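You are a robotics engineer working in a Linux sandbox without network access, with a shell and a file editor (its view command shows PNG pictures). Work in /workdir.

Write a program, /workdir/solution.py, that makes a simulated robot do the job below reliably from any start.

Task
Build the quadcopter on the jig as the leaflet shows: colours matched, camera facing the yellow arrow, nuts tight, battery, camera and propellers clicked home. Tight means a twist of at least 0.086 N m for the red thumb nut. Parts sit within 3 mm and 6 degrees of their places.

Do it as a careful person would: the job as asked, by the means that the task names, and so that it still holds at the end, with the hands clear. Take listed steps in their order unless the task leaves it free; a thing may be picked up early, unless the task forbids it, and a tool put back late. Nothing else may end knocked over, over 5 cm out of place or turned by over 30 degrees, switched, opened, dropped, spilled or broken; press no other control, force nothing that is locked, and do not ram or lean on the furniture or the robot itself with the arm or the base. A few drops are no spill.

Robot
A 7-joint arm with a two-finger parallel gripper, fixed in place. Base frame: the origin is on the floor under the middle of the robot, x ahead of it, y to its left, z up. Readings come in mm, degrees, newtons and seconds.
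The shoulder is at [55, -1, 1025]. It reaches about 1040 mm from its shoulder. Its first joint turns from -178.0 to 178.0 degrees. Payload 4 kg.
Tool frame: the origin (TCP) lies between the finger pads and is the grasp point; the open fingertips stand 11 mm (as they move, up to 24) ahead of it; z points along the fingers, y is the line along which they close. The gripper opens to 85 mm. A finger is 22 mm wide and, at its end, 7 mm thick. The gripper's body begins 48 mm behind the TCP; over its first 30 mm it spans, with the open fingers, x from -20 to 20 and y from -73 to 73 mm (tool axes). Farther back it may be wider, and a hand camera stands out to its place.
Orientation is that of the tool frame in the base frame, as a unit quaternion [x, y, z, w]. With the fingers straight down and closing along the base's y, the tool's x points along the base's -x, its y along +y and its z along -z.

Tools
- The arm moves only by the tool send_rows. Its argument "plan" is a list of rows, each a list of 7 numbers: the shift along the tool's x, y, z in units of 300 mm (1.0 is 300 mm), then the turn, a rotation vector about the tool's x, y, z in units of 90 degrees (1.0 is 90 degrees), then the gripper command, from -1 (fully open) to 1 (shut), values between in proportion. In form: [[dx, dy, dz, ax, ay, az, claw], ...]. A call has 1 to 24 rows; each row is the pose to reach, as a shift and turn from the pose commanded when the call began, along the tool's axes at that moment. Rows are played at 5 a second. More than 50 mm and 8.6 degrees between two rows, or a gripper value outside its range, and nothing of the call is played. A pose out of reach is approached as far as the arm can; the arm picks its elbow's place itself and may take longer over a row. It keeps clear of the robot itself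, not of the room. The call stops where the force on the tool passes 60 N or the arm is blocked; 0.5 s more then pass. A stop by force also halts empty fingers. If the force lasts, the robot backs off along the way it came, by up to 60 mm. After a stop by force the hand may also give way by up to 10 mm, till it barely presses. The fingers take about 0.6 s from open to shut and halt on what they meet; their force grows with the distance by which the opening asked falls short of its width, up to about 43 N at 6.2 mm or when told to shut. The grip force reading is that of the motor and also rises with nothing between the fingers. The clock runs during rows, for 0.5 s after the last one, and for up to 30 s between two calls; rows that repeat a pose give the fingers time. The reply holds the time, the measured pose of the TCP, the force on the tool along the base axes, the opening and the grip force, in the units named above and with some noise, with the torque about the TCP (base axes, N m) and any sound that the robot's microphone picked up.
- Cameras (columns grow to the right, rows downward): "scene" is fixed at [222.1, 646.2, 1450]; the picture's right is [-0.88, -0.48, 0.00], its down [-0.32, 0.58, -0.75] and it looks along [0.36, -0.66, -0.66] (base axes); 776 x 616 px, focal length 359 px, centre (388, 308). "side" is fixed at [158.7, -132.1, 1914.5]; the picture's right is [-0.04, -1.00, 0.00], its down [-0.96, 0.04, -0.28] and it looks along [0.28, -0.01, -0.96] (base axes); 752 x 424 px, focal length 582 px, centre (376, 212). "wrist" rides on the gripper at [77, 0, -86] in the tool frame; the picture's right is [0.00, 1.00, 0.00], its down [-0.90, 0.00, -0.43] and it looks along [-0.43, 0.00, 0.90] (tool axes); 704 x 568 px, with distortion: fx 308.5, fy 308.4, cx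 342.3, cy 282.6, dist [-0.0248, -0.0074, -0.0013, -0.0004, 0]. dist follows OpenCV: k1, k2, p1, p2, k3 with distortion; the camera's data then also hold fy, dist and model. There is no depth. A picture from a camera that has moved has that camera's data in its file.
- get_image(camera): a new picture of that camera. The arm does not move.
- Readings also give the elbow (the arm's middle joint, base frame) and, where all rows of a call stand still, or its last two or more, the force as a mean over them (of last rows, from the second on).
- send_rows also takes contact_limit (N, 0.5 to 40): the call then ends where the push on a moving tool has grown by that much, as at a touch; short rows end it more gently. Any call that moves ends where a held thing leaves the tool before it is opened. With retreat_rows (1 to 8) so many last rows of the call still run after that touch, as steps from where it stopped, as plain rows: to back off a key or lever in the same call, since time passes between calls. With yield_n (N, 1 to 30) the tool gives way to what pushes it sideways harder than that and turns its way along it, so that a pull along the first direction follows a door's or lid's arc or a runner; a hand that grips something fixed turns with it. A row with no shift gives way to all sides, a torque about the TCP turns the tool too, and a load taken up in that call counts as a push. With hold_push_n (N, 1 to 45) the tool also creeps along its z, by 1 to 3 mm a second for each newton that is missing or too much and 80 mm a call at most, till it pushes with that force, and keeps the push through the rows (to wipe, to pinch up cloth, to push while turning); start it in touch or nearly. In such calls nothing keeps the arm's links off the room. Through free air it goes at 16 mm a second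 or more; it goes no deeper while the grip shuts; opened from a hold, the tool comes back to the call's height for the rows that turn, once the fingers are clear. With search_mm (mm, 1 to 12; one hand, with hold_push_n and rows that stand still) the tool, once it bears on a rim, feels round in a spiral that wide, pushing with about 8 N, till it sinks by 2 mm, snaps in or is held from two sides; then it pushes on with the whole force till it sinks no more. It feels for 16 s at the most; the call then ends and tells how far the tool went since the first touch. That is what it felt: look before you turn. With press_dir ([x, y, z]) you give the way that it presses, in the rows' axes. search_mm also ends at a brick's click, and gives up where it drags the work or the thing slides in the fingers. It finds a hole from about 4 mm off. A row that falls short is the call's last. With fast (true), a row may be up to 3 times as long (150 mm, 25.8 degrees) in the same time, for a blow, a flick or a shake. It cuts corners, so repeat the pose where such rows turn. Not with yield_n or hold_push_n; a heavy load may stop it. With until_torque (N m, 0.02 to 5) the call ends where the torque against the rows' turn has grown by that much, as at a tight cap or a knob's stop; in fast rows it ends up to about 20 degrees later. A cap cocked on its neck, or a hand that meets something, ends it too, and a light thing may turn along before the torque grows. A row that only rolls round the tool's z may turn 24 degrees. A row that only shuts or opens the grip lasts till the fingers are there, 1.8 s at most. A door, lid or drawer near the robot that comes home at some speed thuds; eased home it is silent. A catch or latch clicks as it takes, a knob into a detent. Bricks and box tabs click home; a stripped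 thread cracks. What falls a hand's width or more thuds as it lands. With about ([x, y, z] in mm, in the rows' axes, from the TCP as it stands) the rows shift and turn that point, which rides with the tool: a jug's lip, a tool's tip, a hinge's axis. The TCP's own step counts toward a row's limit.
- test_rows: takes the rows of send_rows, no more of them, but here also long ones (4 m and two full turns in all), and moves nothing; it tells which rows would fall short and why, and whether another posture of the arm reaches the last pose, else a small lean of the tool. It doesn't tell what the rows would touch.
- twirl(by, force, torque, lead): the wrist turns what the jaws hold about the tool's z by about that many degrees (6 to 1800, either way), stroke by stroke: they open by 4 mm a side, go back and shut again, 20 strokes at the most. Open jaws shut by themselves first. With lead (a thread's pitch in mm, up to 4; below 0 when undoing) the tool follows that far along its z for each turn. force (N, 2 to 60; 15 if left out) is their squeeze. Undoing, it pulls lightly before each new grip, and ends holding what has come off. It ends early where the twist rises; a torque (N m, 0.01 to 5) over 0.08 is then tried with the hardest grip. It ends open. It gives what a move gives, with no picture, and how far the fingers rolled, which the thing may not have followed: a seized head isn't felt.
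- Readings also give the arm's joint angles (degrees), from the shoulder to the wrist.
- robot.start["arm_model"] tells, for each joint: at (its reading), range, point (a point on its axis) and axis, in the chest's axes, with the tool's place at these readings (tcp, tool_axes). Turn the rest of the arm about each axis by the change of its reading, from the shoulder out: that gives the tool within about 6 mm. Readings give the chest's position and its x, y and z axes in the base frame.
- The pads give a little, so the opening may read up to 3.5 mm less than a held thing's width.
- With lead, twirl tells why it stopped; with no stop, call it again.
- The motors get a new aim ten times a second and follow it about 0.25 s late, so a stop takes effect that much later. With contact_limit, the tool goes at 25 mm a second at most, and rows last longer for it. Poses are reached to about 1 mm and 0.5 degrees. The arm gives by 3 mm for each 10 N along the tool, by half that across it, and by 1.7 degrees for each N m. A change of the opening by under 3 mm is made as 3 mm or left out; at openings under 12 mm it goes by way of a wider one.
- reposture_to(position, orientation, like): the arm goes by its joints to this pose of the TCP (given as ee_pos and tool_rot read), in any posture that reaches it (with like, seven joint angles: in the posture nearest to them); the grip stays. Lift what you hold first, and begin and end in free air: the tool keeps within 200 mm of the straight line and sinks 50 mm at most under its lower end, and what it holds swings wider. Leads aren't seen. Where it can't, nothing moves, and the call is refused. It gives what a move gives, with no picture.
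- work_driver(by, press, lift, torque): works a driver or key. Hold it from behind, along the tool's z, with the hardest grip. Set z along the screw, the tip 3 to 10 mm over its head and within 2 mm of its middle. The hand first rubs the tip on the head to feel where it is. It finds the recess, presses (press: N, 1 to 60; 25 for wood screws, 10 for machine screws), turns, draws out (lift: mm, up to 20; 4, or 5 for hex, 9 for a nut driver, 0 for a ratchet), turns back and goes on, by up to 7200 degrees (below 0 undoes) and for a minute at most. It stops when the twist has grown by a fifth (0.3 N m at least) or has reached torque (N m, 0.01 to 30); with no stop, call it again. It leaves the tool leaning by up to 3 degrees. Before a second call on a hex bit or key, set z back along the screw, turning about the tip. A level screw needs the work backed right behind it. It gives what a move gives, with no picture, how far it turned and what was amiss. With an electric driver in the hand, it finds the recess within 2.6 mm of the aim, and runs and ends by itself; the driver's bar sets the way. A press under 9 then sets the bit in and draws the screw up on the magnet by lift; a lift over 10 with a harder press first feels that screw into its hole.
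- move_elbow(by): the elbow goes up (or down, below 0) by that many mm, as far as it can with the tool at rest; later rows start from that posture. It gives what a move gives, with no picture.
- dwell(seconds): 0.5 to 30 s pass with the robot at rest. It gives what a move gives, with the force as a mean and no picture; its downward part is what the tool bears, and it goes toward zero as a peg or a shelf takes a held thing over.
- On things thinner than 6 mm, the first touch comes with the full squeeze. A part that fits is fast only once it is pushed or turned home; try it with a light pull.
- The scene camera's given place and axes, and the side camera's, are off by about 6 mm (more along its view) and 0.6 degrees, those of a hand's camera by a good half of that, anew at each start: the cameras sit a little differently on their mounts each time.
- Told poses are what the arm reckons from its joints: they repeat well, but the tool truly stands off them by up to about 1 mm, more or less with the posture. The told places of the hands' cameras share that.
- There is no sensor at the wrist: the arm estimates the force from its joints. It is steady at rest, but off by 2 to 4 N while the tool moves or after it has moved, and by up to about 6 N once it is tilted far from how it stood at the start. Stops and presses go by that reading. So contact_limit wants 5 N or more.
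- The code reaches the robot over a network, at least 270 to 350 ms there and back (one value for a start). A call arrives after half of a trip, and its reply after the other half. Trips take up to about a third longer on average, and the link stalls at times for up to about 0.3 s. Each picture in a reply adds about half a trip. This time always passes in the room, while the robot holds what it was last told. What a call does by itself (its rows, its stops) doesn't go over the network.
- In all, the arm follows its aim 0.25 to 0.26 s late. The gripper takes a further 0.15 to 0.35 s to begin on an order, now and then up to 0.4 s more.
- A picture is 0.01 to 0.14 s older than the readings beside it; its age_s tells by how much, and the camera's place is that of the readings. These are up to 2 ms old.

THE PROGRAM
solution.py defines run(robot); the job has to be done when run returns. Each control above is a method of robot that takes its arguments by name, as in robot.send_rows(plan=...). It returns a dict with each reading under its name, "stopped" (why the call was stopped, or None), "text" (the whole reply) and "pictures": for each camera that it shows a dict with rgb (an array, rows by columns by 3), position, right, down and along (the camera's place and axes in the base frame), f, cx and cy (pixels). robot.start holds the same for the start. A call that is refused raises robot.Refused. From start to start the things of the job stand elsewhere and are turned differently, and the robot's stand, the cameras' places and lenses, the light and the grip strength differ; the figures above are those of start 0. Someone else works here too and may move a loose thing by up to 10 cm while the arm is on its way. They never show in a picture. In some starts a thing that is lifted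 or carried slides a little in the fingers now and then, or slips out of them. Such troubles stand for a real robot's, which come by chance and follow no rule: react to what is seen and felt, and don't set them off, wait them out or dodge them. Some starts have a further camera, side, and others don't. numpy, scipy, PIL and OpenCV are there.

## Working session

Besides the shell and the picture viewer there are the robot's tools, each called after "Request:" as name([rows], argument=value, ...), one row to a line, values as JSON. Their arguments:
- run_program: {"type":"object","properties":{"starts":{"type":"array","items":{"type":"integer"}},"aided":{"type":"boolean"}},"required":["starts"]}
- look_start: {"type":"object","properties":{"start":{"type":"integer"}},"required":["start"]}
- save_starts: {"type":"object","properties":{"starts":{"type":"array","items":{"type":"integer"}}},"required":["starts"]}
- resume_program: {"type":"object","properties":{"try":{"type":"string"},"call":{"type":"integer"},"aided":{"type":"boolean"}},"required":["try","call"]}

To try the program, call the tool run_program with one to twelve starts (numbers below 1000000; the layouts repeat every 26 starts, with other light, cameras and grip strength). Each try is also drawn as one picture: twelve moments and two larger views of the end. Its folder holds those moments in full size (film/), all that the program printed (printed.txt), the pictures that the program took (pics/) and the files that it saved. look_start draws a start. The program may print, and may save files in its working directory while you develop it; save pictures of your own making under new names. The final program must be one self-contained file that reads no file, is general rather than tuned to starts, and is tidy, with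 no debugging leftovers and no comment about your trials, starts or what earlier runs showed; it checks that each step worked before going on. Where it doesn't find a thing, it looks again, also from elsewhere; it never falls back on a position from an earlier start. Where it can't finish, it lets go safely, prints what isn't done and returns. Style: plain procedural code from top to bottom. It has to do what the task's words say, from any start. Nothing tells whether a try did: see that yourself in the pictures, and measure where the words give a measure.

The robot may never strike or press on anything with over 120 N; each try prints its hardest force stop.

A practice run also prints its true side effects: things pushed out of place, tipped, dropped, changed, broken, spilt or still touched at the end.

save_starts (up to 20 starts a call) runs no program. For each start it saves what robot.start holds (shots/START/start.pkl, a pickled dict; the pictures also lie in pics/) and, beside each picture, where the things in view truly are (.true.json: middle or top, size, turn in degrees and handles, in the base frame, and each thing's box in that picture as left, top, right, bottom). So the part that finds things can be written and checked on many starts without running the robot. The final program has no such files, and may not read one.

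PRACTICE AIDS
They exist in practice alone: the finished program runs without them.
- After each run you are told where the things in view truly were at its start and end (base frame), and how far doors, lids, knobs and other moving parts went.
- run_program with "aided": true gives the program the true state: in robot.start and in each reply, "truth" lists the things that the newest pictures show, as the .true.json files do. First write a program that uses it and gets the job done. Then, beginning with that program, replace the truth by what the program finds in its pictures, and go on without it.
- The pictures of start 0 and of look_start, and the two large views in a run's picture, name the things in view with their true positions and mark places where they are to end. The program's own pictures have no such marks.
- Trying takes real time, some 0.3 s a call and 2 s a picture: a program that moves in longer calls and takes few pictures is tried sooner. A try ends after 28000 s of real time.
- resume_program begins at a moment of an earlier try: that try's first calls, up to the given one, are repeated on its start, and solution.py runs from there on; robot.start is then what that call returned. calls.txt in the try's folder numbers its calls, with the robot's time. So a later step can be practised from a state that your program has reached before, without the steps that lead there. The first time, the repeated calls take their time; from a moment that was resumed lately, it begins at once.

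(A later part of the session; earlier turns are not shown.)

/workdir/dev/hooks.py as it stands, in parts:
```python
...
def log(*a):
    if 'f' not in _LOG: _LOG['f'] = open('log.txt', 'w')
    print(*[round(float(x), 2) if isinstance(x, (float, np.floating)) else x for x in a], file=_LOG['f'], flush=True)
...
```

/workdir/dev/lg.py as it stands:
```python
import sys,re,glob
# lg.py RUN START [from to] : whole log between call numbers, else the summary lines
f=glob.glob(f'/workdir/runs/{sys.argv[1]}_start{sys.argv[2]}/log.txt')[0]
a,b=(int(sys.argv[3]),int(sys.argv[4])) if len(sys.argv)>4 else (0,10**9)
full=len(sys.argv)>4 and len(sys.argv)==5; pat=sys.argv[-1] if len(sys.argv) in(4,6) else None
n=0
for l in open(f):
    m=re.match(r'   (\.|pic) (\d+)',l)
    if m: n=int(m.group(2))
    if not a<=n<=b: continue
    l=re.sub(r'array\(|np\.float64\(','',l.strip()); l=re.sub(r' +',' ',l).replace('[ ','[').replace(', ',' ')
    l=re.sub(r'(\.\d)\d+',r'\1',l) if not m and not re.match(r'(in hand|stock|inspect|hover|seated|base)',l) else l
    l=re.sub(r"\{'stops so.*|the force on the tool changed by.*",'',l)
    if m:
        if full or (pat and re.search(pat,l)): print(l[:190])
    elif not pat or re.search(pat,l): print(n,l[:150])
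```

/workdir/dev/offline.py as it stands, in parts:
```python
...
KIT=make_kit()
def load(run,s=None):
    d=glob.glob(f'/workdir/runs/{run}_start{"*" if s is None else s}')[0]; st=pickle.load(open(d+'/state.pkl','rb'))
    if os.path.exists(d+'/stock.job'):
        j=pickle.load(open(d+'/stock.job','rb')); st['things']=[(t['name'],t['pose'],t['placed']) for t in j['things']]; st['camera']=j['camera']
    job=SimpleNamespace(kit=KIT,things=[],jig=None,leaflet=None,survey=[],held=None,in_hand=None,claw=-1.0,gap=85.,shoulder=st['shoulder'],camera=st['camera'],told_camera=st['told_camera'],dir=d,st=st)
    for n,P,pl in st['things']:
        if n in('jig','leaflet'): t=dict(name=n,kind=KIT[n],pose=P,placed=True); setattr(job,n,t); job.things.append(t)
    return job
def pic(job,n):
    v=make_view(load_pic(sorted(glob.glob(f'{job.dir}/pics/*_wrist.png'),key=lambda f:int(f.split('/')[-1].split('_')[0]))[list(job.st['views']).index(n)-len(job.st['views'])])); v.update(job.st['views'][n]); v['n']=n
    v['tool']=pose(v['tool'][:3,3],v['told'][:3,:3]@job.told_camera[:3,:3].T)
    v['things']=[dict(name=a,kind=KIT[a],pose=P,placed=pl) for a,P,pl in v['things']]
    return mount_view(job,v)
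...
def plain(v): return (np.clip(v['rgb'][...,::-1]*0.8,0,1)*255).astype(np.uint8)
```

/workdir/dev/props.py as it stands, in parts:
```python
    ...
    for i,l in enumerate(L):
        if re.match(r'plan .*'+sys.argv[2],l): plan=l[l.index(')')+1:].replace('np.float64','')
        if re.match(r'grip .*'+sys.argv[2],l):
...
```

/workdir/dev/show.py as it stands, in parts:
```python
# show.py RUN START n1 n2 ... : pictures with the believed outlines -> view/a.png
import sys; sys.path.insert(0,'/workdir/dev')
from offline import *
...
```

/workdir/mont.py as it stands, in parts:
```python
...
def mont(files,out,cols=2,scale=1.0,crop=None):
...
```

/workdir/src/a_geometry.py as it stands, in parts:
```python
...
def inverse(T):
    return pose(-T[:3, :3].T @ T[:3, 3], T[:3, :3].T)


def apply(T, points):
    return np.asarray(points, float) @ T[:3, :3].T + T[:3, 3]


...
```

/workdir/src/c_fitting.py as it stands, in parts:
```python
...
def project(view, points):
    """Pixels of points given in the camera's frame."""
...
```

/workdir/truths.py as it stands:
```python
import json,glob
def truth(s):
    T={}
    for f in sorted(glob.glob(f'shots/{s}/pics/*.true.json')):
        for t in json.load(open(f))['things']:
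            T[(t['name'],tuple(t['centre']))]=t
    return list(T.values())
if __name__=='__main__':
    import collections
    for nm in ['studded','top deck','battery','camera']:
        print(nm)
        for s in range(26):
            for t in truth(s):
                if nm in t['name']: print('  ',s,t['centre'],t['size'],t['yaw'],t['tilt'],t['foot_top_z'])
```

View /workdir/view/a.png

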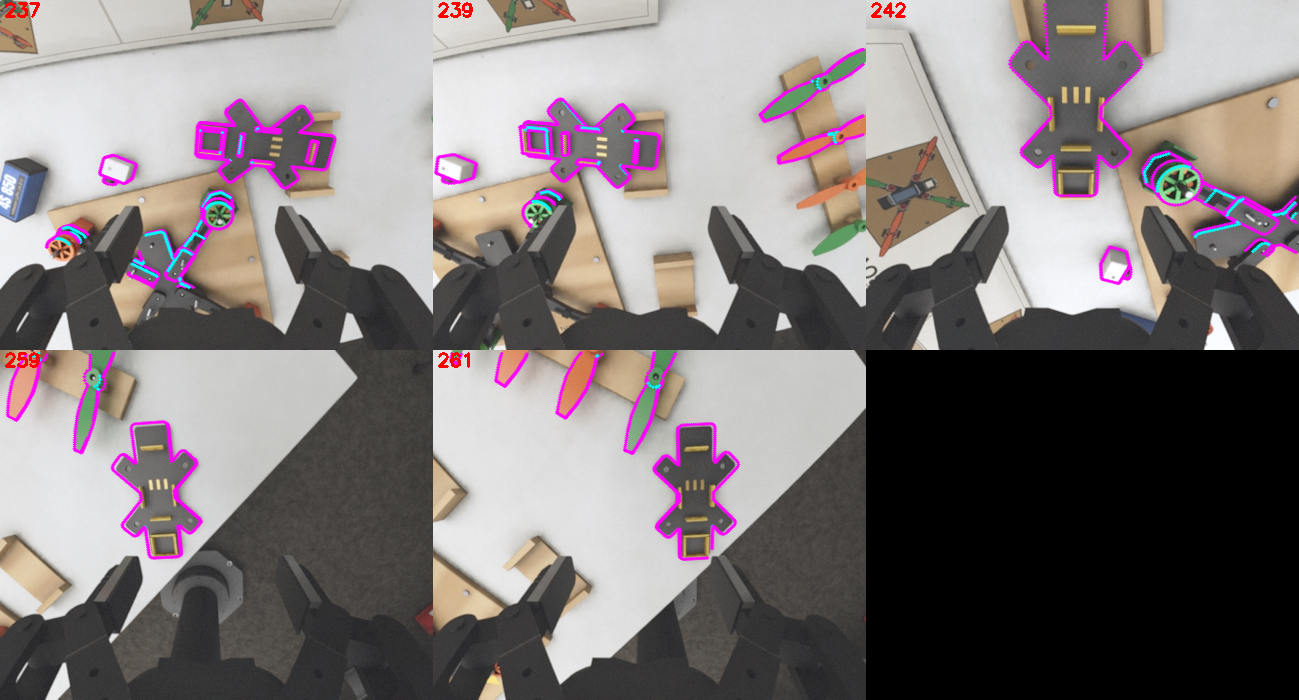

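```bash
cd /workdir && for s in 61 47; do echo == $s; grep -E "twirl|lowered nut|TROUBLE" runs/023_start$s/log.txt | sed -E 's/ +/ /g; s/np.float64//g' | cut -c1-260 | head -42; done
```

```text
== 61
lowered nut [-0.68 -0.04 4.84 -0.02 0.1 0.21]
 . 226 twirl<screw_home 434.4 [491.4, 258.8, 805.5] F [2.5, -1.0, 2.0] gap 27.6 0.1 q [11, 47, -34, 92, 32, 50, 45] 
 . 227 twirl<screw_home 435.5 [492.2, 258.8, 805.5] F [1.6, 0.7, 1.7] gap 27.6 0.2 q [10, 48, -35, 92, 34, 51, 52] 
 . 228 twirl<screw_home<fit_part 484.1 [490.8, 257.7, 804.2] F [-0.6, 1.7, 1.1] gap 25.6 0.0 q [42, 43, 18, 94, -17, 47, -88] {'fingers rolled': 720.0, 'strokes': 5}
 . 229 twirl<screw_home 488.7 [490.9, 258.6, 805.0] F [0.9, 1.2, 1.4] gap 25.6 0.0 q [20, 43, -17, 93, 16, 46, 15] 
 . 230 twirl<screw_home 491.0 [491.2, 258.5, 806.7] F [0.7, -1.0, 1.4] gap 25.6 0.0 q [13, 46, -30, 92, 29, 49, 56] 
 . 231 twirl<screw_home<fit_part 540.2 [491.1, 257.7, 804.7] F [1.4, 0.4, 0.0] gap 25.6 0.0 q [43, 43, 20, 94, -18, 47, -86] {'fingers rolled': 720.0, 'strokes': 5}
 . 232 twirl<screw_home 544.7 [491.2, 258.6, 805.7] F [1.3, -0.9, 1.0] gap 25.6 0.1 q [22, 43, -15, 93, 15, 46, 16] 
 . 233 twirl<screw_home 547.2 [491.0, 258.3, 805.8] F [0.3, -0.1, 1.1] gap 25.6 0.0 q [14, 46, -28, 93, 27, 49, 57] 
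 . 234 twirl<screw_home<fit_part 596.1 [490.8, 257.6, 804.7] F [-1.0, 0.7, 0.9] gap 25.6 0.1 q [44, 43, 20, 94, -19, 46, -85] {'fingers rolled': 720.0, 'strokes': 5}
 . 235 twirl<screw_home 600.6 [490.4, 258.1, 805.2] F [0.1, -1.2, 1.0] gap 25.6 0.3 q [22, 43, -14, 93, 14, 45, 17] 
 . 236 twirl<screw_home 603.1 [491.1, 257.8, 805.9] F [0.5, 0.3, 0.0] gap 25.6 0.0 q [14, 46, -28, 93, 27, 48, 58] 
 . 237 twirl<screw_home<fit_part 617.9 [494.6, 260.3, 810.4] F [2.0, 0.8, 2.5] gap 0.0 38.8 q [17, 44, -23, 92, 21, 48, 41] the grip shut on nothing {'fingers rolled': 11.0, 'strokes': 1}
 . 238 twirl<screw_home 619.4 [491.8, 259.2, 808.3] F [0.5, 1.3, 5.9] gap 0.0 38.8 q [14, 46, -28, 92, 27, 49, 58] 
 . 239 twirl<screw_home<fit_part 621.9 [491.3, 258.8, 808.3] F [0.0, 0.9, 1.8] gap 0.0 39.3 q [14, 46, -28, 92, 26, 49, 58] the jaws are shut, and hold nothing {'fingers rolled': 0.0, 'strokes': 0}
 . 240 twirl<screw_home 623.0 [491.3, 258.5, 808.3] F [-3.0, -0.5, 7.1] gap 0.0 38.9 q [14, 45, -28, 93, 26, 48, 57] 
 . 241 twirl<screw_home<fit_part 625.4 [491.1, 258.2, 808.3] F [-0.8, 0.3, 1.7] gap 0.0 38.4 q [14, 45, -28, 93, 26, 48, 58] the jaws are shut, and hold nothing {'fingers rolled': 0.0, 'strokes': 0}
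 . 242 twirl<screw_home 626.5 [491.1, 258.5, 808.2] F [-1.7, -0.1, 7.2] gap 0.0 38.2 q [14, 45, -28, 92, 26, 49, 58] 
 . 243 twirl<screw_home<fit_part 628.8 [490.4, 258.0, 808.2] F [-0.8, 0.2, 2.3] gap 0.0 38.4 q [14, 45, -28, 92, 26, 49, 58] the jaws are shut, and hold nothing {'fingers rolled': 0.0, 'strokes': 0}
 . 244 twirl<screw_home 630.0 [490.9, 258.3, 808.2] F [-3.0, -0.5, 7.2] gap 0.0 38.0 q [14, 45, -28, 92, 26, 49, 58] 
 . 245 twirl<screw_home<fit_part 632.5 [489.9, 258.2, 808.3] F [-0.8, 0.1, 2.4] gap 0.0 38.4 q [14, 45, -28, 93, 26, 49, 58] the jaws are shut, and hold nothing {'fingers rolled': 0.0, 'strokes': 0}
 . 246 twirl<screw_home 633.7 [490.6, 258.3, 808.3] F [-4.9, -1.2, 8.0] gap 0.0 37.7 q [14, 45, -28, 92, 26, 49, 58] 
 . 247 twirl<screw_home<fit_part 636.2 [490.7, 258.0, 808.3] F [-0.9, -0.4, 0.3] gap 0.0 38.6 q [14, 45, -28, 93, 26, 49, 58] the jaws are shut, and hold nothing {'fingers rolled': 0.0, 'strokes': 0}
twirled 4320.0 False
 . 248 twirl<screw_home 640.7 [491.5, 257.8, 808.4] F [-0.5, -0.7, 6.9] gap 0.0 38.3 q [35, 42, 7, 93, -6, 46, -44] 
 . 249 twirl<screw_home 642.3 [491.2, 258.4, 808.3] F [-0.6, -1.1, 10.7] gap 0.0 38.5 q [39, 42, 12, 94, -12, 46, -61] 
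 . 250 twirl<screw_home<fit_part 644.8 [490.9, 258.2, 808.3] F [0.5, 0.7, 3.0] gap 0.0 38.4 q [38, 42, 12, 94, -12, 46, -61] the jaws are shut, and hold nothing {'fingers rolled': 0.0, 'strokes': 0}
 . 252 twirl<screw_home 647.3 [491.1, 258.2, 805.4] F [-0.9, 1.2, 1.6] gap 27.9 0.0 q [38, 42, 12, 94, -12, 46, -61] 
 . 253 twirl<screw_home<fit_part 674.3 [493.3, 260.6, 808.7] F [0.2, 0.2, 1.7] gap 0.0 39.1 q [24, 43, -11, 92, 11, 46, 10] the grip shut on nothing {'fingers rolled': -270.0, 'strokes': 2}
 . 255 twirl<screw_home 679.3 [491.5, 259.1, 805.8] F [0.2, -0.3, 0.4] gap 27.9 0.0 q [39, 42, 13, 94, -12, 46, -61] 
 . 256 twirl<screw_home<fit_part 740.8 [491.2, 257.8, 808.8] F [0.8, -0.3, 2.9] gap 25.6 0.1 q [10, 47, -34, 92, 32, 51, 83] {'fingers rolled': -720.0, 'strokes': 5}
 . 258 twirl<screw_home 746.9 [491.8, 258.2, 807.0] F [-0.4, -0.5, 0.9] gap 28.9 0.1 q [31, 42, 0, 93, 0, 45, -20] 
 . 259 twirl<screw_home 749.1 [491.1, 258.6, 805.8] F [0.4, -0.7, 2.3] gap 28.9 0.0 q [39, 42, 14, 94, -13, 46, -60] 
 . 260 twirl<screw_home<fit_part 810.3 [490.9, 257.4, 808.9] F [0.4, 0.7, 0.5] gap 25.6 0.1 q [10, 47, -34, 92, 31, 50, 84] {'fingers rolled': -720.0, 'strokes': 5}
TROUBLE the nut isn't home
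lowered nut [ 0.31 0.01 13.96 0.16 0.1 -0.1 ]
 . 290 twirl<screw_home 874.0 [490.9, 257.4, 804.3] F [-3.1, -1.5, 0.9] gap 27.6 0.0 q [16, 45, -24, 93, 24, 47, 45] 
 . 291 twirl<screw_home 875.3 [493.0, 257.7, 805.7] F [0.1, 1.8, 0.3] gap 27.6 0.1 q [14, 46, -28, 92, 27, 48, 57] 
 . 292 twirl<screw_home<fit_part 932.3 [491.2, 256.9, 804.7] F [0.0, 1.2, 1.1] gap 45.6 0.2 q [44, 43, 21, 93, -18, 48, -85] {'fingers rolled': 720.0, 'strokes': 5}
 . 293 twirl<screw_home 936.8 [491.1, 256.2, 805.3] F [0.6, 0.6, 0.1] gap 45.6 0.0 q [22, 43, -14, 93, 14, 46, 17] 
 . 294 twirl<screw_home 939.1 [491.6, 256.9, 805.5] F [-1.5, 1.0, 1.9] gap 45.6 0.1 q [14, 46, -28, 93, 27, 48, 57] 
 . 295 twirl<screw_home<fit_part 988.0 [490.9, 257.8, 804.9] F [0.0, 1.0, 0.7] gap 25.6 0.1 q [44, 43, 21, 94, -19, 46, -85] {'fingers rolled': 720.0, 'strokes': 5}
== 47
TROUBLE the nut was in the way
lowered nut [-0.32 0.39 5.28 -0.09 0.17 0.12]
 . 249 twirl<screw_home 429.1 [386.7, 293.2, 805.9] F [-0.7, -0.2, -1.0] gap 27.5 0.0 q [27, 38, -22, 106, 22, 39, 37] 
 . 250 twirl<screw_home 430.6 [387.0, 293.3, 805.4] F [-0.7, -0.8, -2.5] gap 27.5 0.0 q [23, 40, -28, 106, 27, 41, 54] 
 . 251 twirl<screw_home<fit_part 479.2 [385.5, 292.9, 805.0] F [-0.4, 0.3, -2.0] gap 27.5 0.1 q [56, 37, 20, 108, -20, 38, -84] {'fingers rolled': 720.0, 'strokes': 5}
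 . 252 twirl<screw_home 483.6 [386.2, 293.7, 805.5] F [-1.4, 0.8, -1.9] gap 27.5 0.0 q [31, 37, -16, 106, 15, 38, 14] 
 . 253 twirl<screw_home 485.8 [386.7, 292.8, 805.6] F [-0.7, 0.4, -2.1] gap 27.5 0.0 q [22, 40, -29, 106, 28, 42, 52] 
 . 254 twirl<screw_home<fit_part 534.7 [385.7, 293.1, 804.5] F [0.0, 1.0, -2.6] gap 27.5 0.0 q [55, 37, 20, 107, -19, 40, -85] {'fingers rolled': 720.0, 'strokes': 5}
 . 255 twirl<screw_home 539.1 [386.6, 293.9, 805.7] F [-0.9, 0.1, -2.9] gap 27.5 0.0 q [31, 38, -16, 106, 16, 39, 13] 
 . 256 twirl<screw_home 541.3 [387.1, 293.5, 805.9] F [-0.2, 1.7, -1.6] gap 27.5 0.0 q [22, 40, -30, 106, 29, 42, 52] 
 . 257 twirl<screw_home<fit_part 589.8 [385.4, 293.9, 804.6] F [-0.3, 0.9, -2.6] gap 26.9 0.0 q [55, 37, 20, 107, -19, 39, -84] {'fingers rolled': 720.0, 'strokes': 5}
 . 258 twirl<screw_home 594.2 [385.8, 293.4, 805.3] F [-0.5, 1.5, -1.3] gap 26.9 0.0 q [31, 38, -16, 106, 16, 39, 13] 
 . 259 twirl<screw_home 596.5 [387.4, 294.2, 806.4] F [0.7, 0.4, -2.1] gap 26.9 0.0 q [22, 40, -30, 105, 29, 42, 52] 
 . 260 twirl<screw_home<fit_part 612.1 [387.6, 295.8, 808.8] F [-0.6, 1.3, -1.2] gap 0.0 37.4 q [17, 43, -39, 104, 36, 46, 78] the grip shut on nothing {'fingers rolled': 27.0, 'strokes': 1}
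 . 261 twirl<screw_home 614.1 [388.1, 294.7, 808.6] F [0.5, 1.9, 1.2] gap 0.0 37.1 q [22, 40, -30, 105, 29, 42, 52] 
 . 262 twirl<screw_home<fit_part 616.4 [387.3, 294.0, 808.7] F [-0.8, 0.5, -3.5] gap 0.0 37.9 q [22, 40, -30, 105, 29, 42, 52] the jaws are shut, and hold nothing {'fingers rolled': 0.0, 'strokes': 0}
 . 263 twirl<screw_home 617.4 [387.4, 293.9, 808.7] F [-1.4, 1.4, 2.4] gap 0.0 37.8 q [22, 40, -30, 106, 29, 42, 52] 
 . 264 twirl<screw_home<fit_part 619.7 [387.4, 293.7, 808.7] F [-0.6, 0.8, -2.6] gap 0.0 37.6 q [22, 40, -30, 105, 29, 42, 52] the jaws are shut, and hold nothing {'fingers rolled': 0.0, 'strokes': 0}
 . 265 twirl<screw_home 620.8 [387.3, 293.7, 808.7] F [0.0, 1.3, 2.8] gap 0.0 36.2 q [22, 40, -30, 106, 29, 42, 52] 
 . 266 twirl<screw_home<fit_part 623.0 [386.9, 293.7, 808.7] F [-0.8, 0.9, -2.1] gap 0.0 37.6 q [22, 40, -30, 105, 29, 42, 52] the jaws are shut, and hold nothing {'fingers rolled': 0.0, 'strokes': 0}
 . 267 twirl<screw_home 624.1 [387.0, 293.6, 808.7] F [-1.5, 1.3, 3.3] gap 0.0 37.0 q [22, 40, -30, 106, 29, 42, 52] 
 . 268 twirl<screw_home<fit_part 626.4 [386.5, 292.9, 809.0] F [0.1, 1.1, -2.7] gap 0.0 37.8 q [22, 40, -30, 106, 29, 42, 52] the jaws are shut, and hold nothing {'fingers rolled': 0.0, 'strokes': 0}
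 . 269 twirl<screw_home 627.5 [386.5, 293.0, 809.0] F [-0.9, -1.4, 4.0] gap 0.0 36.8 q [22, 40, -30, 106, 29, 42, 52] 
 . 270 twirl<screw_home<fit_part 630.0 [386.3, 292.7, 809.0] F [0.3, 0.5, -3.1] gap 0.0 37.8 q [22, 40, -30, 106, 29, 42, 53] the jaws are shut, and hold nothing {'fingers rolled': 0.0, 'strokes': 0}
twirled 4320.0 False
 . 271 twirl<screw_home 634.4 [387.3, 292.3, 808.9] F [0.0, -2.1, 3.3] gap 0.0 36.9 q [46, 36, 6, 107, -5, 38, -46] 
 . 272 twirl<screw_home 635.8 [386.2, 293.3, 808.7] F [-1.6, 0.0, 6.9] gap 0.0 37.0 q [50, 36, 11, 107, -11, 38, -62] 
 . 273 twirl<screw_home<fit_part 638.1 [386.1, 292.3, 808.9] F [-0.6, 2.5, -2.4] gap 0.0 37.6 q [50, 36, 11, 107, -10, 38, -62] the jaws are shut, and hold nothing {'fingers rolled': 0.0, 'strokes': 0}
 . 275 twirl<screw_home 640.8 [386.7, 293.7, 805.3] F [-0.8, 1.1, -2.7] gap 28.0 0.0 q [50, 36, 11, 107, -11, 38, -62] 
 . 276 twirl<screw_home<fit_part 702.9 [386.2, 293.2, 807.9] F [0.0, 1.2, -2.8] gap 26.4 0.0 q [18, 42, -37, 106, 36, 44, 75] {'fingers rolled': -720.0, 'strokes': 5}
 . 278 twirl<screw_home 708.3 [386.2, 294.3, 806.2] F [1.7, 1.9, -1.5] gap 26.4 0.0 q [40, 36, -3, 106, 3, 37, -24] 
 . 279 twirl<screw_home 710.5 [387.0, 293.5, 805.4] F [1.1, 0.9, -3.6] gap 26.4 0.1 q [50, 36, 11, 107, -11, 38, -62] 
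 . 280 twirl<screw_home<fit_part 771.6 [384.9, 292.6, 807.5] F [-0.2, 1.1, -3.5] gap 26.4 0.1 q [18, 42, -37, 106, 36, 43, 75] {'fingers rolled': -720.0, 'strokes': 5}
 . 282 twirl<screw_home 777.0 [386.7, 293.3, 806.4] F [0.3, 1.1, -3.8] gap 26.4 0.0 q [40, 36, -3, 107, 2, 37, -24] 
 . 283 twirl<screw_home 779.2 [387.1, 293.4, 806.0] F [0.3, 3.6, -1.6] gap 26.4 0.0 q [49, 36, 11, 107, -11, 38, -62] 
 . 284 twirl<screw_home<fit_part 841.4 [385.4, 292.7, 806.9] F [0.8, 2.6, -2.5] gap 26.4 0.1 q [18, 42, -37, 106, 36, 45, 75] {'fingers rolled': -720.0, 'strokes': 5}
TROUBLE the nut isn't home
lowered nut [-0.41 1.33 11. -0.09 -0.16 0.04]
 . 314 twirl<screw_home 910.2 [386.8, 296.1, 802.0] F [3.1, 0.6, -2.3] gap 28.0 0.9 q [24, 40, -26, 106, 26, 40, 33] 
 . 315 twirl<screw_home 911.6 [384.9, 296.6, 802.2] F [2.8, 3.0, -2.3] gap 28.0 0.4 q [21, 41, -32, 106, 32, 42, 49] 
 . 316 twirl<screw_home<fit_part 968.6 [397.4, 294.6, 802.2] F [-1.4, 2.1, -2.1] gap 25.6 0.1 q [60, 40, 29, 105, -28, 43, -87] {'fingers rolled': 720.0, 'strokes': 7}
 . 317 twirl<screw_home 973.1 [390.7, 296.1, 804.6] F [1.3, 0.0, -3.4] gap 25.9 1.5 q [37, 37, -7, 105, 8, 38, 12] 
```

```bash
cd /workdir && cat src/b_shapes.py
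```

```text
# ---------------------------------------------------------------- the kit's shapes (nose along +y)

CORNERS = (45, 135, 225, 315)
STUD_RADIUS = 42.43
MOTOR_X = 44.0
TABLE = 740.0
ARROW = ((-19.2, 81.2), (19.2, 81.2), (0, 110))


def mirrored(points):
    return [(x, side * y) for x, y in points for side in (1, -1)]


def pillow(half_x, y0, y1, z0, z1, bevel, paint):
    return solid([(x + sx * bevel * (i != 0), y + sy * bevel * (i != 1), z + sz * bevel * (i != 2))
                  for x, sx in ((-half_x, 1), (half_x, -1)) for y, sy in ((y0, 1), (y1, -1))
                  for z, sz in ((z0, 1), (z1, -1)) for i in range(3)], paint)


def guide(half_length, inner, z0, bend, top, paint):
    """A wall at y = inner with a lead-in at its top."""
    section = ((0, z0), (2.9, z0), (2.9, top), (1.6, top), (0, bend))
    return solid([(x, inner + y, z) for x in (-half_length, half_length) for y, z in section], paint)


def star_solids():
    lobes = [moved(turn(z=a), [prism(rounded(53, 10, 4), 0, 3, "black")])[0] for a in (45, 135)]
    return [prism(rounded(18, 70, 4), 0, 3, "black")] + lobes


def plate_solids():
    solids = star_solids()
    for a in CORNERS:
        solids += moved(turn(z=a), [lathe([(2.5, 3), (2.5, 16.7), (1.2, 20)], "steel", STUD_RADIUS, sides=8),
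                                    lathe([(2, 3), (2, 5), (1, 7.6)], "steel", 22, sides=8)])
    return solids


def deck_solids():
    solids = star_solids()
    for a in (0, 180):
        solids += moved(shift(y=-12) @ turn(z=a), [guide(11, 34.5, 3, 9.5, 12, "yellow")])
        solids += moved(turn(z=a + 90), [guide(11, 15.5, 3, 9.5, 12, "yellow")])
    for a in (0, 90, 180, 270):
        solids += moved(shift(y=55) @ turn(z=a), [guide(13.5, 10.6, 3, 8.4, 10.8, "yellow")])
    return solids


def arm_solids(colour):
    return [prism(mirrored([(-62.5, 5), (-59.5, 8), (-21, 8), (4, 6)]), 0, 5, "black"),
            prism(mirrored([(4, 6), (24, 7.3)]), 0, 5, "black"),
            prism(mirrored([(24, 7.3), (35, 14), (53, 14), (61, 6)]), 0, 5, "black"),
            block(-2, 6.7, -6.5, 6.5, 0.01, 6.8, "black"), rod(10, 5, 12.3, "black", MOTOR_X),
            rod(14, 12.3, 23.4, colour, MOTOR_X, sides=24),
            lathe([(2.5, 23.4), (2.5, 35), (1.8, 36)], "steel", MOTOR_X, sides=8)]


def nut_solids():
    return [rod(5.1, -7, -2, "red"), rod(8.7, -2.3, 7, "red", sides=20),
            rod(3.3, 6, 7.05, "dark", sides=12), rod(2.7, -7.05, -6, "dark", sides=12)]


def battery_solids():
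    body = solid([(x, y, z) for x, z in rounded(14.7, 13, 2) for y in (-30.4, 30.4)], "blue")
    cap = [pillow(14.7, 30.4, 34, -13.1, 13.1, 1.2, "dark")]
    return [body] + cap + moved(turn(z=180), cap)


def camera_solids():
    return [pillow(10, -10, 10, -14.4, 14.4, 1.2, "white")] + moved(shift(z=5.1) @ turn(x=-90), [rod(6.6, 10, 18.3, "black")])


def propeller_solids(colour):
    blade = prism(mirrored([(5, 5.3), (18, 8.1), (33, 9.2), (48, 7.4), (63.5, 3.9)]), -0.5, 0.5, colour)
    pitch = 13 if colour == "green" else -13
    return [rod(7.05, -4, 4, colour)] + [moved(turn(z=a) @ turn(x=pitch), [blade])[0] for a in (0, 180)]


def jig_solids(colours):
    solids = [block(-119, 119, -119, 119, -9.7, 0, "wood"), block(-12.5, 12.5, -66, 66, 0, 10, "grey"),
              prism(ARROW, 0, 0.1, "yellow")]
    solids += [rod(2, 10, 17, "steel", 0, y, 8) for y in (-57, 57)]
    for a, colour in zip(CORNERS, colours):
        solids += moved(turn(z=a), [rod(7, 0, 10, "grey", STUD_RADIUS), block(110.5, 129.5, -18.8, 18.8, 0, 13.3, colour)])
        for side in (0, 180):
            solids += moved(turn(z=a) @ shift(120) @ turn(z=side), [guide(9.5, 15.7, 13.3, 16.5, 20.1, colour)])
    return solids


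def leaflet_solids():
    """The leaning sheet with its tan pictures; the origin is the middle of its lower edge."""
    pictures = [[(68, 15), (129, 15), (129, 76), (68, 76)], [(-145, 27), (-84, 9), (-58, 57), (-118, 76)],
                [(-203, 93), (98, 93), (98, 160), (-203, 160)]]
    sheet = solid([(x, y, z) for x in (-211, 211) for y, z in ((0, 0), (150, 260), (190, 0))], "paper")
    return [sheet] + moved(turn(x=60), [prism(outline, 0, 0.5, "wood") for outline in pictures])


def tip_reach(gap):
    """How far the fingertips stand ahead of the TCP."""
    return np.sqrt(57.5 ** 2 - (gap / 2 - 5.7) ** 2) - 33.7


def finger_solids(gap, room=0.0):
    h, t = gap / 2, tip_reach(gap)
    links = [(11, [(h, t), (h + 7, t), (h + 7, t - 38), (h, t - 38)]),
             (8, [(h + 7, t - 5), (h + 11, t - 7), (h + 13, t - 24), (h + 18, t - 38), (h + 7, t - 38)]),
             (14, [(h + 2, t - 38), (h + 15, t - 38), (h + 35, t - 44), (h + 35, t - 55), (h + 1, t - 55)]),
             (19.5, [(h + 1, t - 47), (h + 15, t - 47), (20, -95), (6, -95)]),
             (14, [(h + 24, t - 47), (h + 36, t - 47), (73, -78), (70, -95), (52, -95)])]
    finger = [solid([(x, y + room * (y > h + 3), z) for y, z in section for x in (-half - room, half + room)], "hand")
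              for half, section in links]
    return finger + moved(turn(z=180), finger) + [block(-20, 20, -45, 45, -80, -50, "hand")]


@functools.lru_cache(maxsize=None)
def hand_shape(gap, room=0.0):
    """Fingers, wrist and hand camera in the tool frame, with this much room to the sides."""
    return make_shape(finger_solids(gap, room) + [rod(48, -330, -78, "hand", sides=8), block(40, 102, -24, 24, -125, -72, "hand"),
                                                  block(40, 100, -50, 50, -190, -125, "hand"),
                                                  block(-66, -40, -24, 24, -130, -80, "hand")], 4.0)
```

```bash
cd /workdir && python - <<'E'
import pickle,numpy as np
for s in range(26):
    d=pickle.load(open(f'shots/{s}/start.pkl','rb'))
    print(s,np.round(d['joint angles']).astype(int),np.round(d['ee_pos']).astype(int))
print(d['arm_model']['range'])
E
head -14 runs/023_start63/log.txt | cut -c1-200; cat runs/0{18,19,23}*/log.txt | grep "fingers rolled" | sed -E 's/.*q \[[^]]*\] //; s/\{.*//' | sort | uniq -c
```

```text
0 [ -75   18    0   82    0   80 -105] [ 176 -425 1062]
1 [ 52  18  -1  94   0  68 126] [311 339 999]
2 [ 38  26  -2  72   1  82 140] [ 445  312 1050]
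3 [ 71  20   0  91   0  69 110] [ 204  412 1001]
4 [ -35   18    9   86   -3   76 -136] [ 387 -290 1040]
5 [ 66  18  -2  88   1  74 113] [ 231  398 1026]
6 [ 60  12  -1  93   0  75 119] [ 246  342 1046]
7 [ 13  30 -28  80  14  73 138] [485 246 993]
8 [-15  20 -50  88  15  80 143] [ 434  149 1060]
9 [ 65  18  -1  86   0  77 114] [ 236  395 1045]
10 [-44  36 -89  82  36  96 139] [ 458   33 1094]
11 [124 -43  81  92  43  95 139] [ 460  -21 1056]
12 [ -78   20    2   86    0   74 -100] [ 143 -437 1028]
13 [-80  13   1  84   0  84 -99] [ 127 -401 1090]
14 [132 -41  88  96  41  86 133] [ 458   40 1021]
15 [ -1  20 -43  81  14  84 138] [ 427  203 1084]
16 [ 57  19  -2  94   1  67 121] [283 362 993]
17 [ 57  17  -1  88   0  75 122] [ 288  359 1038]
18 [-30  23 -58  87  20  81 151] [ 463   68 1059]
19 [-29  15 -61  90  13  83 147] [ 404  117 1087]
20 [82 21 -4 86  1 73 94] [  98  449 1017]
21 [  6  24 -34  84  14  76 139] [ 456  214 1025]
22 [-27  14 -58  88  12  84 148] [ 406  120 1094]
23 [  -6   19   35   83  -11   82 -139] [ 438 -218 1065]
24 [-22  21 -52  96  18  71 146] [ 437  112 1010]
25 [ 61  18  -1  90   0  72 117] [ 258  381 1017]
[[-175.0, 175.0], [-126.0, 126.0], [-175.0, 175.0], [2.0, 145.0], [-175.0, 175.0], [-117.0, 117.0], [-175.0, 175.0]]
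   . 0 start_job<run<<module> 0.0 [459.3, 30.8, 1020.3] F [0.0, 0.0, 0.0] gap 85.2 0.1 q [130, -42, 88, 96, 41, 86, 133]  
   . 1 travel<look_from 5.8 [421.5, -183.2, 1012.3] F [-1.1, -0.1, 0.7] gap 85.2 0.0 q [95, -16, 105, 109, 29, 58, 66]  
   . 2 travel<look_from<survey 7.2 [421.2, -183.6, 1012.2] F [-1.0, -0.3, 1.1] gap 85.2 0.0 q [100, -12, 115, 109, 23, 56, 72]  
   . 3 travel<look_from 11.7 [380.4, -410.3, 1003.7] F [-0.9, -1.0, 0.0] gap 85.2 0.0 q [98, -15, 148, 109, 16, 29, -12]  
   . 4 travel<look_from<survey 12.8 [380.5, -410.2, 1003.5] F [-0.7, -1.2, 0.0] gap 85.2 0.1 q [98, -15, 148, 109, 16, 29, -12]  
   . 5 travel<look_from 13.9 [380.6, -410.2, 1003.6] F [-0.6, -1.0, 0.1] gap 85.2 0.0 q [98, -15, 148, 109, 16, 29, -12]  
   . 6 travel<look_from<survey 15.0 [380.5, -410.2, 1003.5] F [-0.7, -1.0, 0.0] gap 85.2 0.0 q [98, -15, 148, 109, 16, 29, -12]  
   pic 7
   . 8 travel<look_from 18.0 [519.5, -242.9, 1003.0] F [-0.9, -0.8, 0.9] gap 85.2 0.0 q [117, -15, 141, 110, 20, 29, -16]  
   . 9 travel<look_from<survey 19.1 [519.2, -243.3, 1003.1] F [-0.6, -0.7, 0.9] gap 85.2 0.1 q [117, -15, 141, 110, 20, 29, -16]  
   pic 10
   . 11 travel<look_from 22.2 [577.9, -35.8, 1003.1] F [-0.2, -0.7, 1.1] gap 85.2 0.1 q [136, -17, 135, 109, 25, 31, -20]  
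   . 12 travel<look_from<survey 24.2 [578.1, -35.8, 1003.0] F [-0.6, -0.5, 1.7] gap 85.2 0.1 q [156, -14, 160, 109, 7, 29, -3]  
   pic 13
    209  
      4 the grip shut on nothing 
     33 the jaws are shut, and hold nothing 
     65 the twist at the wrist rose to the torque asked for 
```

```bash
cd /workdir && python - <<'E'
import glob,re
for f in sorted(glob.glob('runs/0[12][389]_*/log.txt')):
    L=open(f).read().split('\n'); out=[]; tot=0
    for i,l in enumerate(L):
        if l.startswith('lowered nut'): tot=0; low=re.findall(r'-?\d+\.\d*',l)[2]
        if 'fingers rolled' in l:
            r=float(re.search(r"rolled': (-?[\d.]+)",l).group(1)); tot+=r
            if 'twist' in l or 'shut on nothing' in l:
                z=lambda l: float(re.search(r'\[[-\d.]+, [-\d.]+, ([-\d.]+)\]',l).group(1))
                out.append(f"{low}:{tot:.0f}:{z(L[i-1])}>{z(l)}{'' if 'twist' in l else ' X'}")
    if out: print(f[5:-8],' | '.join(out[:6]))
E
```

```text
Traceback (most recent call last):
  File "<stdin>", line 10, in <module>
NameError: name 'low' is not defined. Did you mean: 'pow'?
```

```bash
cd /workdir && python - <<'E'
import glob,re
for f in sorted(glob.glob('runs/0[12][389]_*/log.txt')):
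    if f<'runs/018': continue
    L=open(f).read().split('\n'); out=[]; tot=0; low='?'
    for i,l in enumerate(L):
        if l.startswith('lowered nut'): tot=0; low=re.findall(r'-?\d+\.\d*',l)[2]
        if 'fingers rolled' in l:
            r=float(re.search(r"rolled': (-?[\d.]+)",l).group(1)); tot+=r
            if 'twist' in l or 'shut on nothing' in l:
                z=lambda l: float(re.search(r'\[[-\d.]+, [-\d.]+, ([-\d.]+)\]',l).group(1))
                out.append(f"{low}:{tot:.0f}:{z(L[i-1])-800:.1f}>{z(l)-800:.1f}{'' if 'twist' in l else ' X'}")
    if out: print(f[5:-8],' | '.join(out[:6]))
E
```

```text
018_start26 3.87:2172:4.1>4.7 | 4.16:2205:5.0>4.8 | 8.5:2138:4.2>2.7 | 4.89:2181:4.3>4.5
018_start27 4.93:2162:4.3>4.9 | 8.42:2162:3.9>4.4 | 4.83:2162:4.3>3.9 | 6.86:2171:4.8>5.3
018_start41 4.61:2201:4.7>4.8 | 4.05:2162:4.3>4.1 | 4.73:2202:4.3>4.2 | 4.92:2181:4.1>4.2
018_start50 5.59:2171:4.5>4.6 | 4.91:2162:4.0>4.1 | 4.26:2171:4.3>4.8 | 5.28:2162:5.2>5.2
019_start32 4.46:2162:5.6>5.6 | 4.53:2177:5.8>5.9 | 4.32:2162:5.8>6.1 | 4.52:2162:5.6>5.6
019_start34 5.04:2182:5.6>5.9 | 4.64:2172:5.8>5.8 | 4.81:2162:5.2>6.0 | 4.43:2162:5.3>5.7
019_start35 4.89:2177:5.9>6.0 | 4.69:2162:4.9>6.5 | 4.39:2162:5.9>5.9 | 4.5:2172:5.6>5.5
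019_start36 4.95:2171:5.5>5.5
019_start37 8.6:2168:5.1>5.4 | 8.49:2201:4.9>5.6 | 4.59:2162:5.1>5.8 | 4.82:2206:6.2>5.6
019_start42 3.98:2131:5.3>4.7 | 4.73:2171:5.1>6.2 | 4.87:2127:5.9>3.2 | 4.58:2215:6.1>5.9
019_start48 4.63:2162:4.9>6.2 | 4.73:2171:5.7>5.6 | 4.73:2205:5.7>6.0 | 4.83:2137:5.1>5.5
019_start51 4.45:2178:5.9>5.7 | 5.15:2172:5.1>5.3 | 4.85:2171:4.8>5.3 | 4.64:2181:5.3>5.4
023_start39 4.3:2171:5.5>5.8 | 4.9:2162:5.2>5.2 | 4.7:2172:5.6>5.6 | 4.81:2181:4.7>5.8
023_start43 4.34:2162:5.1>5.4 | 5.04:2182:5.8>5.6 | 5.02:2172:5.4>5.8 | 4.92:2182:6.1>5.8
023_start47 5.28:2187:6.4>8.8 X | 11.:2160:6.9>9.5 X
023_start61 4.84:2171:5.9>10.4 X | 4.84:1901:5.4>8.7 X | 13.96:1648:5.3>5.4 | 4.63:2172:5.5>6.0 | 11.39:2036:5.2>4.2 | 5.03:2171:6.0>5.1
023_start62 4.78:2161:5.6>5.5 | 4.97:2162:5.4>5.7 | 5.54:2178:5.8>5.8 | 4.87:2172:5.5>5.6
023_start77 4.55:2171:5.1>6.4 | 5.24:2171:5.2>6.3 | 4.55:2205:5.9>6.2 | 4.6:2181:5.0>5.9
```

```bash
cd /workdir && for s in 77 43 62 39; do python dev/lg.py 023 $s "inspect battery|hover battery" | head -3; done; sed -n 1,200p src/c_fitting.py
```

```text
358 inspect battery 0.74 ([0.32 0.41 0.13]) [316.04 610.35 753.63]) [-0. -0. 1.]))
360 hover battery 0.94 [0. -0.12 -0.53 -0. 0. 0.03] [-0.14 -0.29 0. 0. -0. 0.15]
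433 inspect battery 0.69 ([0.37 0.74 0.49]) [556.93 505.9  754.73]) [0. -0. 1.]))
435 hover battery 0.85 [-0.31 -0.44 -1.63 -0. -0. 0.64] [-0.52 -0.01 0. 0. -0. -0.24]
377 inspect battery 0.85 ([0.36 -0.54 1.28]) [739.9  76.61 754.62]) [0.01 -0.01 1. ]))
379 hover battery 0.9 [0.05 0.59 -1.52 -0.5 -0.59 0.34] [-0.35 0.45 0. -0. -0. -0.34]
407 inspect battery 0.71 ([-0.42 -0.01 -0.63]) [625.07 -152.4  752.93]) [-0. -0. 1.]))
409 hover battery 0.95 [-0.04 -0.21 0.17 -0. 0. 0.05] [-0.23 -0.64 0. -0. 0. -0.01]
# ---------------------------------------------------------------- pictures

def make_view(picture):
    """A picture with its colours scaled so that the table top is (1, 1, 1)."""
    rgb = picture["rgb"].astype(np.float32)
    sample = rgb[::4, ::4].reshape(-1, 3)
    top, low = sample.max(axis=1), sample.min(axis=1)
    pale = (top - low < 0.2 * top) & (top > 0.6 * np.percentile(top, 95))
    white = np.median(sample[pale], axis=0) if pale.any() else np.full(3, 200.0)
    level = max(white.mean(), 0.9 * np.percentile(top, 90))
    u, _, v = np.linalg.svd(np.array([picture["right"], picture["down"], picture["along"]]).T)
    return {"rgb": rgb / np.float32(white * level / white.mean()), "told": pose(picture["position"], u @ v),
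            "focal": np.array([picture["f"], picture.get("fy", picture["f"])]),
            "centre": np.array([picture["cx"], picture["cy"]]), "dist": picture.get("dist", np.zeros(5)),
            "hidden": np.zeros(rgb.shape[:2], np.uint8), "paints": {}}


def project(view, points):
    """Pixels of points given in the camera's frame."""
    depth = np.maximum(points[..., 2], 1e-3)
    x, y = points[..., 0] / depth, points[..., 1] / depth
    k1, k2, p1, p2, k3 = view["dist"]
    r = np.minimum(x * x + y * y, 3.0)
    scale = 1 + r * (k1 + r * (k2 + r * k3))
    xy, xx, yy = np.clip(x * y, -3, 3), np.minimum(x * x, 3), np.minimum(y * y, 3)
    bent = np.stack([x * scale + 2 * p1 * xy + p2 * (r + 2 * xx), y * scale + p1 * (r + 2 * yy) + 2 * p2 * xy], -1)
    return np.clip(bent * view["focal"] + view["centre"], -9000, 9000)


def sample(image, pixels):
    flat = pixels.reshape(-1, 2).astype(np.float32)
    count = len(flat)
    grid = np.resize(flat, (count // 256 + 1, 256, 2))
    values = cv2.remap(image, grid, None, cv2.INTER_LINEAR, borderMode=cv2.BORDER_REPLICATE)
    return values.reshape(-1, *image.shape[2:])[:count].reshape(pixels.shape[:-1] + image.shape[2:])


def in_sight(view, pixels):
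    rows, columns = view["hidden"].shape
    inside = (pixels[..., 0] > 4) & (pixels[..., 0] < columns - 5) & (pixels[..., 1] > 4) & (pixels[..., 1] < rows - 5)
    return inside & (sample(view["hidden"], pixels) == 0)


HUES = {"red": (-20, 8, 0.35), "orange": (8, 25, 0.5), "wood": (25, 42, 0.22), "yellow": (42, 62, 0.3),
        "green": (85, 165, 0.28), "blue": (200, 245, 0.28)}


def likeness(rgb, paint):
    """From 0 to 1: how well these colours suit a paint."""
    hsv = cv2.cvtColor(np.float32(rgb).reshape(-1, 1, 3), cv2.COLOR_RGB2HSV).reshape(rgb.shape)
    hue, value = hsv[..., 0], hsv[..., 2]
    vivid = hsv[..., 1] * value / (value + 0.06)

    def above(x, limit, soft):
        return np.clip(0.5 + (x - limit) / soft, 0, 1)

    if paint in HUES:
        low, high, least = HUES[paint]
        off = np.abs((hue - (low + high) / 2 + 180) % 360 - 180)
        return above(-off, (low - high) / 2, 4) * above(vivid, 0.9 * least, 0.12)
    if paint == "black":
        return above(-vivid, -0.25, 0.15) * above(-value, -0.55, 0.25)
    if paint == "dark":
        return above(-value, -0.6, 0.25)
    if paint == "grey":
        return above(-vivid, -0.25, 0.15)
    if paint == "white":
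        return above(-vivid, -0.18, 0.1) * above(value, 0.5, 0.25)
    return np.ones_like(value)


# ---------------------------------------------------------------- fitting shapes to edges

def outline(view, shape, T, blockers=()):
    """The shape's edge points that show at pose T (camera frame), with the paint on either side."""
    eye = inverse(T)[:3, 3]
    ray = shape["point"] - eye
    front1, front2 = (shape["n1"] * ray).sum(1) < 0, (shape["n2"] * ray).sum(1) < 0
    crease = front1 & front2 & ((shape["n1"] * shape["n2"]).sum(1) < 0.5)
    index = np.flatnonzero((front1 != front2) | crease)
    index = index[in_sight(view, project(view, apply(T, shape["point"][index])))]
    if len(index):
        index = index[cast(shape, eye, ray[index])[0] > 1 - 0.15 / np.linalg.norm(ray[index], axis=1)]
    blockers = [(other, inverse(U) @ T) for other, U in blockers]
    for other, local in blockers:
        if len(index):
            index = index[cast(other, apply(local, eye), ray[index] @ local[:3, :3].T)[0] > 0.997]
    if not len(index):
        return None
    ray, tangent = ray[index], shape["tangent"][index]
    across = unit(np.cross(ray, tangent))
    across *= np.sign(((shape["n1"] + shape["n2"])[index] * across).sum(1, keepdims=True) + 1e-9)
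    step = across * np.linalg.norm(ray, axis=1, keepdims=True) * 1.2 / view["focal"][0]
    sides = []
    for rays in (ray - step, ray + step):
        reach, which, normal = cast(shape, eye, rays)
        sides.append((np.where(np.isfinite(reach), shape["paint"][which], ""), normal))
    (inner, n_in), (outer, n_out) = sides
    same = inner == outer
    keep = (inner != "") & (inner != "steel") & (outer != "steel") & (~same | ((n_in * n_out).sum(1) < 0.5))
    nearest, behind = np.full(len(index), np.inf), np.full(len(index), "")
    for other, local in blockers:
        reach, which, _ = cast(other, apply(local, eye), (ray + step) @ local[:3, :3].T)
        nearest, behind = np.minimum(reach, nearest), np.where(reach < nearest, other["paint"][which], behind)
    keep &= (outer != "") | (behind != inner)
    if not keep.any():
        return None
    return {"point": shape["point"][index[keep]], "tangent": tangent[keep], "across": across[keep],
            "inner": inner[keep], "outer": outer[keep], "border": ~same[keep]}


def find_edges(view, edges, T, span):
    """For each edge point the likeliest edge in the picture within span pixels across it."""
    pixel = project(view, apply(T, edges["point"]))
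    along = unit(project(view, apply(T, edges["point"] + 0.1 * edges["tangent"])) - pixel)
    normal = along[:, ::-1] * (1, -1)
    outward = project(view, apply(T, edges["point"] + 0.1 * edges["across"])) - pixel
    normal *= np.sign((normal * outward).sum(1, keepdims=True))
    steps = np.arange(-2 * span - 5, 2 * span + 6) / 2
    line = pixel[:, None] + steps[None, :, None] * normal[:, None]
    colours = sum(sample(view["rgb"], line + k * along[:, None]) for k in (-1, 0, 1)) / 3
    slope = np.linalg.norm(colours[:, 5:-3] - colours[:, 3:-5], axis=2)
    inside, outside = colours[:, :-8], colours[:, 8:]
    suits = np.ones_like(slope)
    for paint in set(edges["inner"]):
        rows = edges["inner"] == paint
        suits[rows] = likeness(inside[rows], paint)
        if paint in ("black", "dark"):
            rows = rows & edges["border"]
            suits[rows] *= outside[rows].max(axis=2) > 1.1 * inside[rows].max(axis=2)
        elif paint != "white":
            suits[rows] *= 1 - 0.7 * likeness(outside[rows], paint) * edges["border"][rows, None]
    for paint in set(edges["outer"]) - {""}:
        rows = edges["outer"] == paint
        suits[rows] *= 0.2 + 0.8 * likeness(outside[rows], paint)
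    left, middle, right = slope[:, :-2], slope[:, 1:-1], slope[:, 2:]
    wide = np.linalg.norm(outside - inside, axis=2)[:, 1:-1]
    sharp = np.clip((middle / (wide + 1e-6) - 0.25) / 0.1, 0, 1)
    strength = np.where((middle >= left) & (middle > right), suits[:, 1:-1] * sharp * middle / (middle + 0.05), 0)
    strength *= (middle > 0.02) & in_sight(view, line[:, 5:-5])
    steps = steps[5:-5]
    best = (strength * np.exp(-0.5 * (steps / span) ** 2)).argmax(axis=1)
    rows = np.arange(len(best))
    a, b, c = left[rows, best], middle[rows, best], right[rows, best]
    where = steps[best] + 0.25 * np.clip((c - a) / np.maximum(2 * b - a - c, 1e-9), -1, 1)
    weight = strength[rows, best] * np.where(edges["border"], 1.0, 0.4)
    return pixel + where[:, None] * normal, normal, np.where(strength[rows, best] > 0.15, weight, 0.0)


def as_seen(view, edges, T):
    """Those edge points that the picture bears out, each moved to where exactly it shows."""
    target, normal, weight = find_edges(view, edges, T, 2)
    here, beside = (project(view, apply(T, edges["point"] + k * edges["across"])) for k in (0, 1))
    way = ((target - here) * normal).sum(1) / np.maximum(((beside - here) * normal).sum(1), 0.1)
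    return {key: values[weight > 0] for key, values in dict(edges, point=edges["point"] + way[:, None] * edges["across"]).items()}


def fit_edges(edges_at, views, place, spread, spans):
    """Least squares over the pictures. In camera k the pose is T = place(x, k) and edges_at(T, k) show; x has the prior spread.

    Returns x and the share of the outline that lies on edges."""
    spread = np.asarray(spread, float)
    x, support = np.zeros(len(spread)), 0.0
    for span in spans:
        found = []
        for k, view in enumerate(views):
            T = place(x, k)
            edges = edges_at(T, k)
            if edges:
                found.append((k, edges, *find_edges(view, edges, T, span)))
        if not found:
            return x, 0.0

        def misses(y):
            return np.concatenate([((project(views[k], apply(place(y, k), edges["point"])) - target) * normal).sum(1)
                                   for k, edges, target, normal, _ in found])

        weight = np.concatenate([f[4] for f in found])
        border = np.concatenate([f[1]["border"] for f in found])
        miss = misses(x)
        jacobian = np.stack([(misses(x + 0.01 * e) - miss) / 0.01 for e in np.eye(len(x))], axis=1)
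        step = np.zeros(len(x))
        for scale in np.array([0.6, 0.4, 0.25, 0.2, 0.2]) * span:
            robust = weight / (1 + ((miss + jacobian @ step) / max(scale, 0.6)) ** 2) ** 2
            step = -np.linalg.solve(jacobian.T @ (jacobian * robust[:, None]) + np.diag(spread ** -2),
                                    jacobian.T @ (robust * miss) + x / spread ** 2)
        x = x + step
        support = float(((np.abs(miss + jacobian @ step) < 1.0) & (weight > 0))[border].sum() / max(border.sum(), 20))
    return x, support
```

```bash
cd /workdir && cat > dev/crops.py <<'E'
# crops.py NAME RUN:START:n ... : close crops round a thing -> view/a.png
import sys; sys.path.insert(0,'/workdir/dev')
from offline import *
name=sys.argv[1]; ims=[]
for a in sys.argv[2:]:
    run,s,ns=a.split(':'); job=load(run,s)
    for n in map(int,ns.split(',')):
        v=pic(job,n)
        ts=[t for t in v['things'] if t['name']==name and t['pose'] is not None]
        P=v['tool']@v['in_hand'] if v['held']==name else min(ts,key=lambda t:np.linalg.norm((t['pose']-v['pose'])[:3,3]))['pose']
        c=project(v,apply(inverse(v['pose']),P[:3,3][None]))[0].astype(int); h=int(308*1.15*KIT[name]['shape']['radius']/np.linalg.norm((P-v['pose'])[:3,3]))+10
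        im=cv2.copyMakeBorder(plain(v),300,300,300,300,0)[300+c[1]-h:300+c[1]+h,300+c[0]-h:300+c[0]+h]
        im=cv2.resize(im,(260,260),interpolation=cv2.INTER_CUBIC); cv2.putText(im,f'{s}:{n}',(4,16),0,0.5,(0,0,255),1); ims.append(im)
mont(ims,'view/a.png',5)
E
python dev/crops.py battery 023:77:356,358,360 023:43:431,433,435 023:62:375,377,379 023:39:405,407,409 023:46:237
```

```text
(no output)
```

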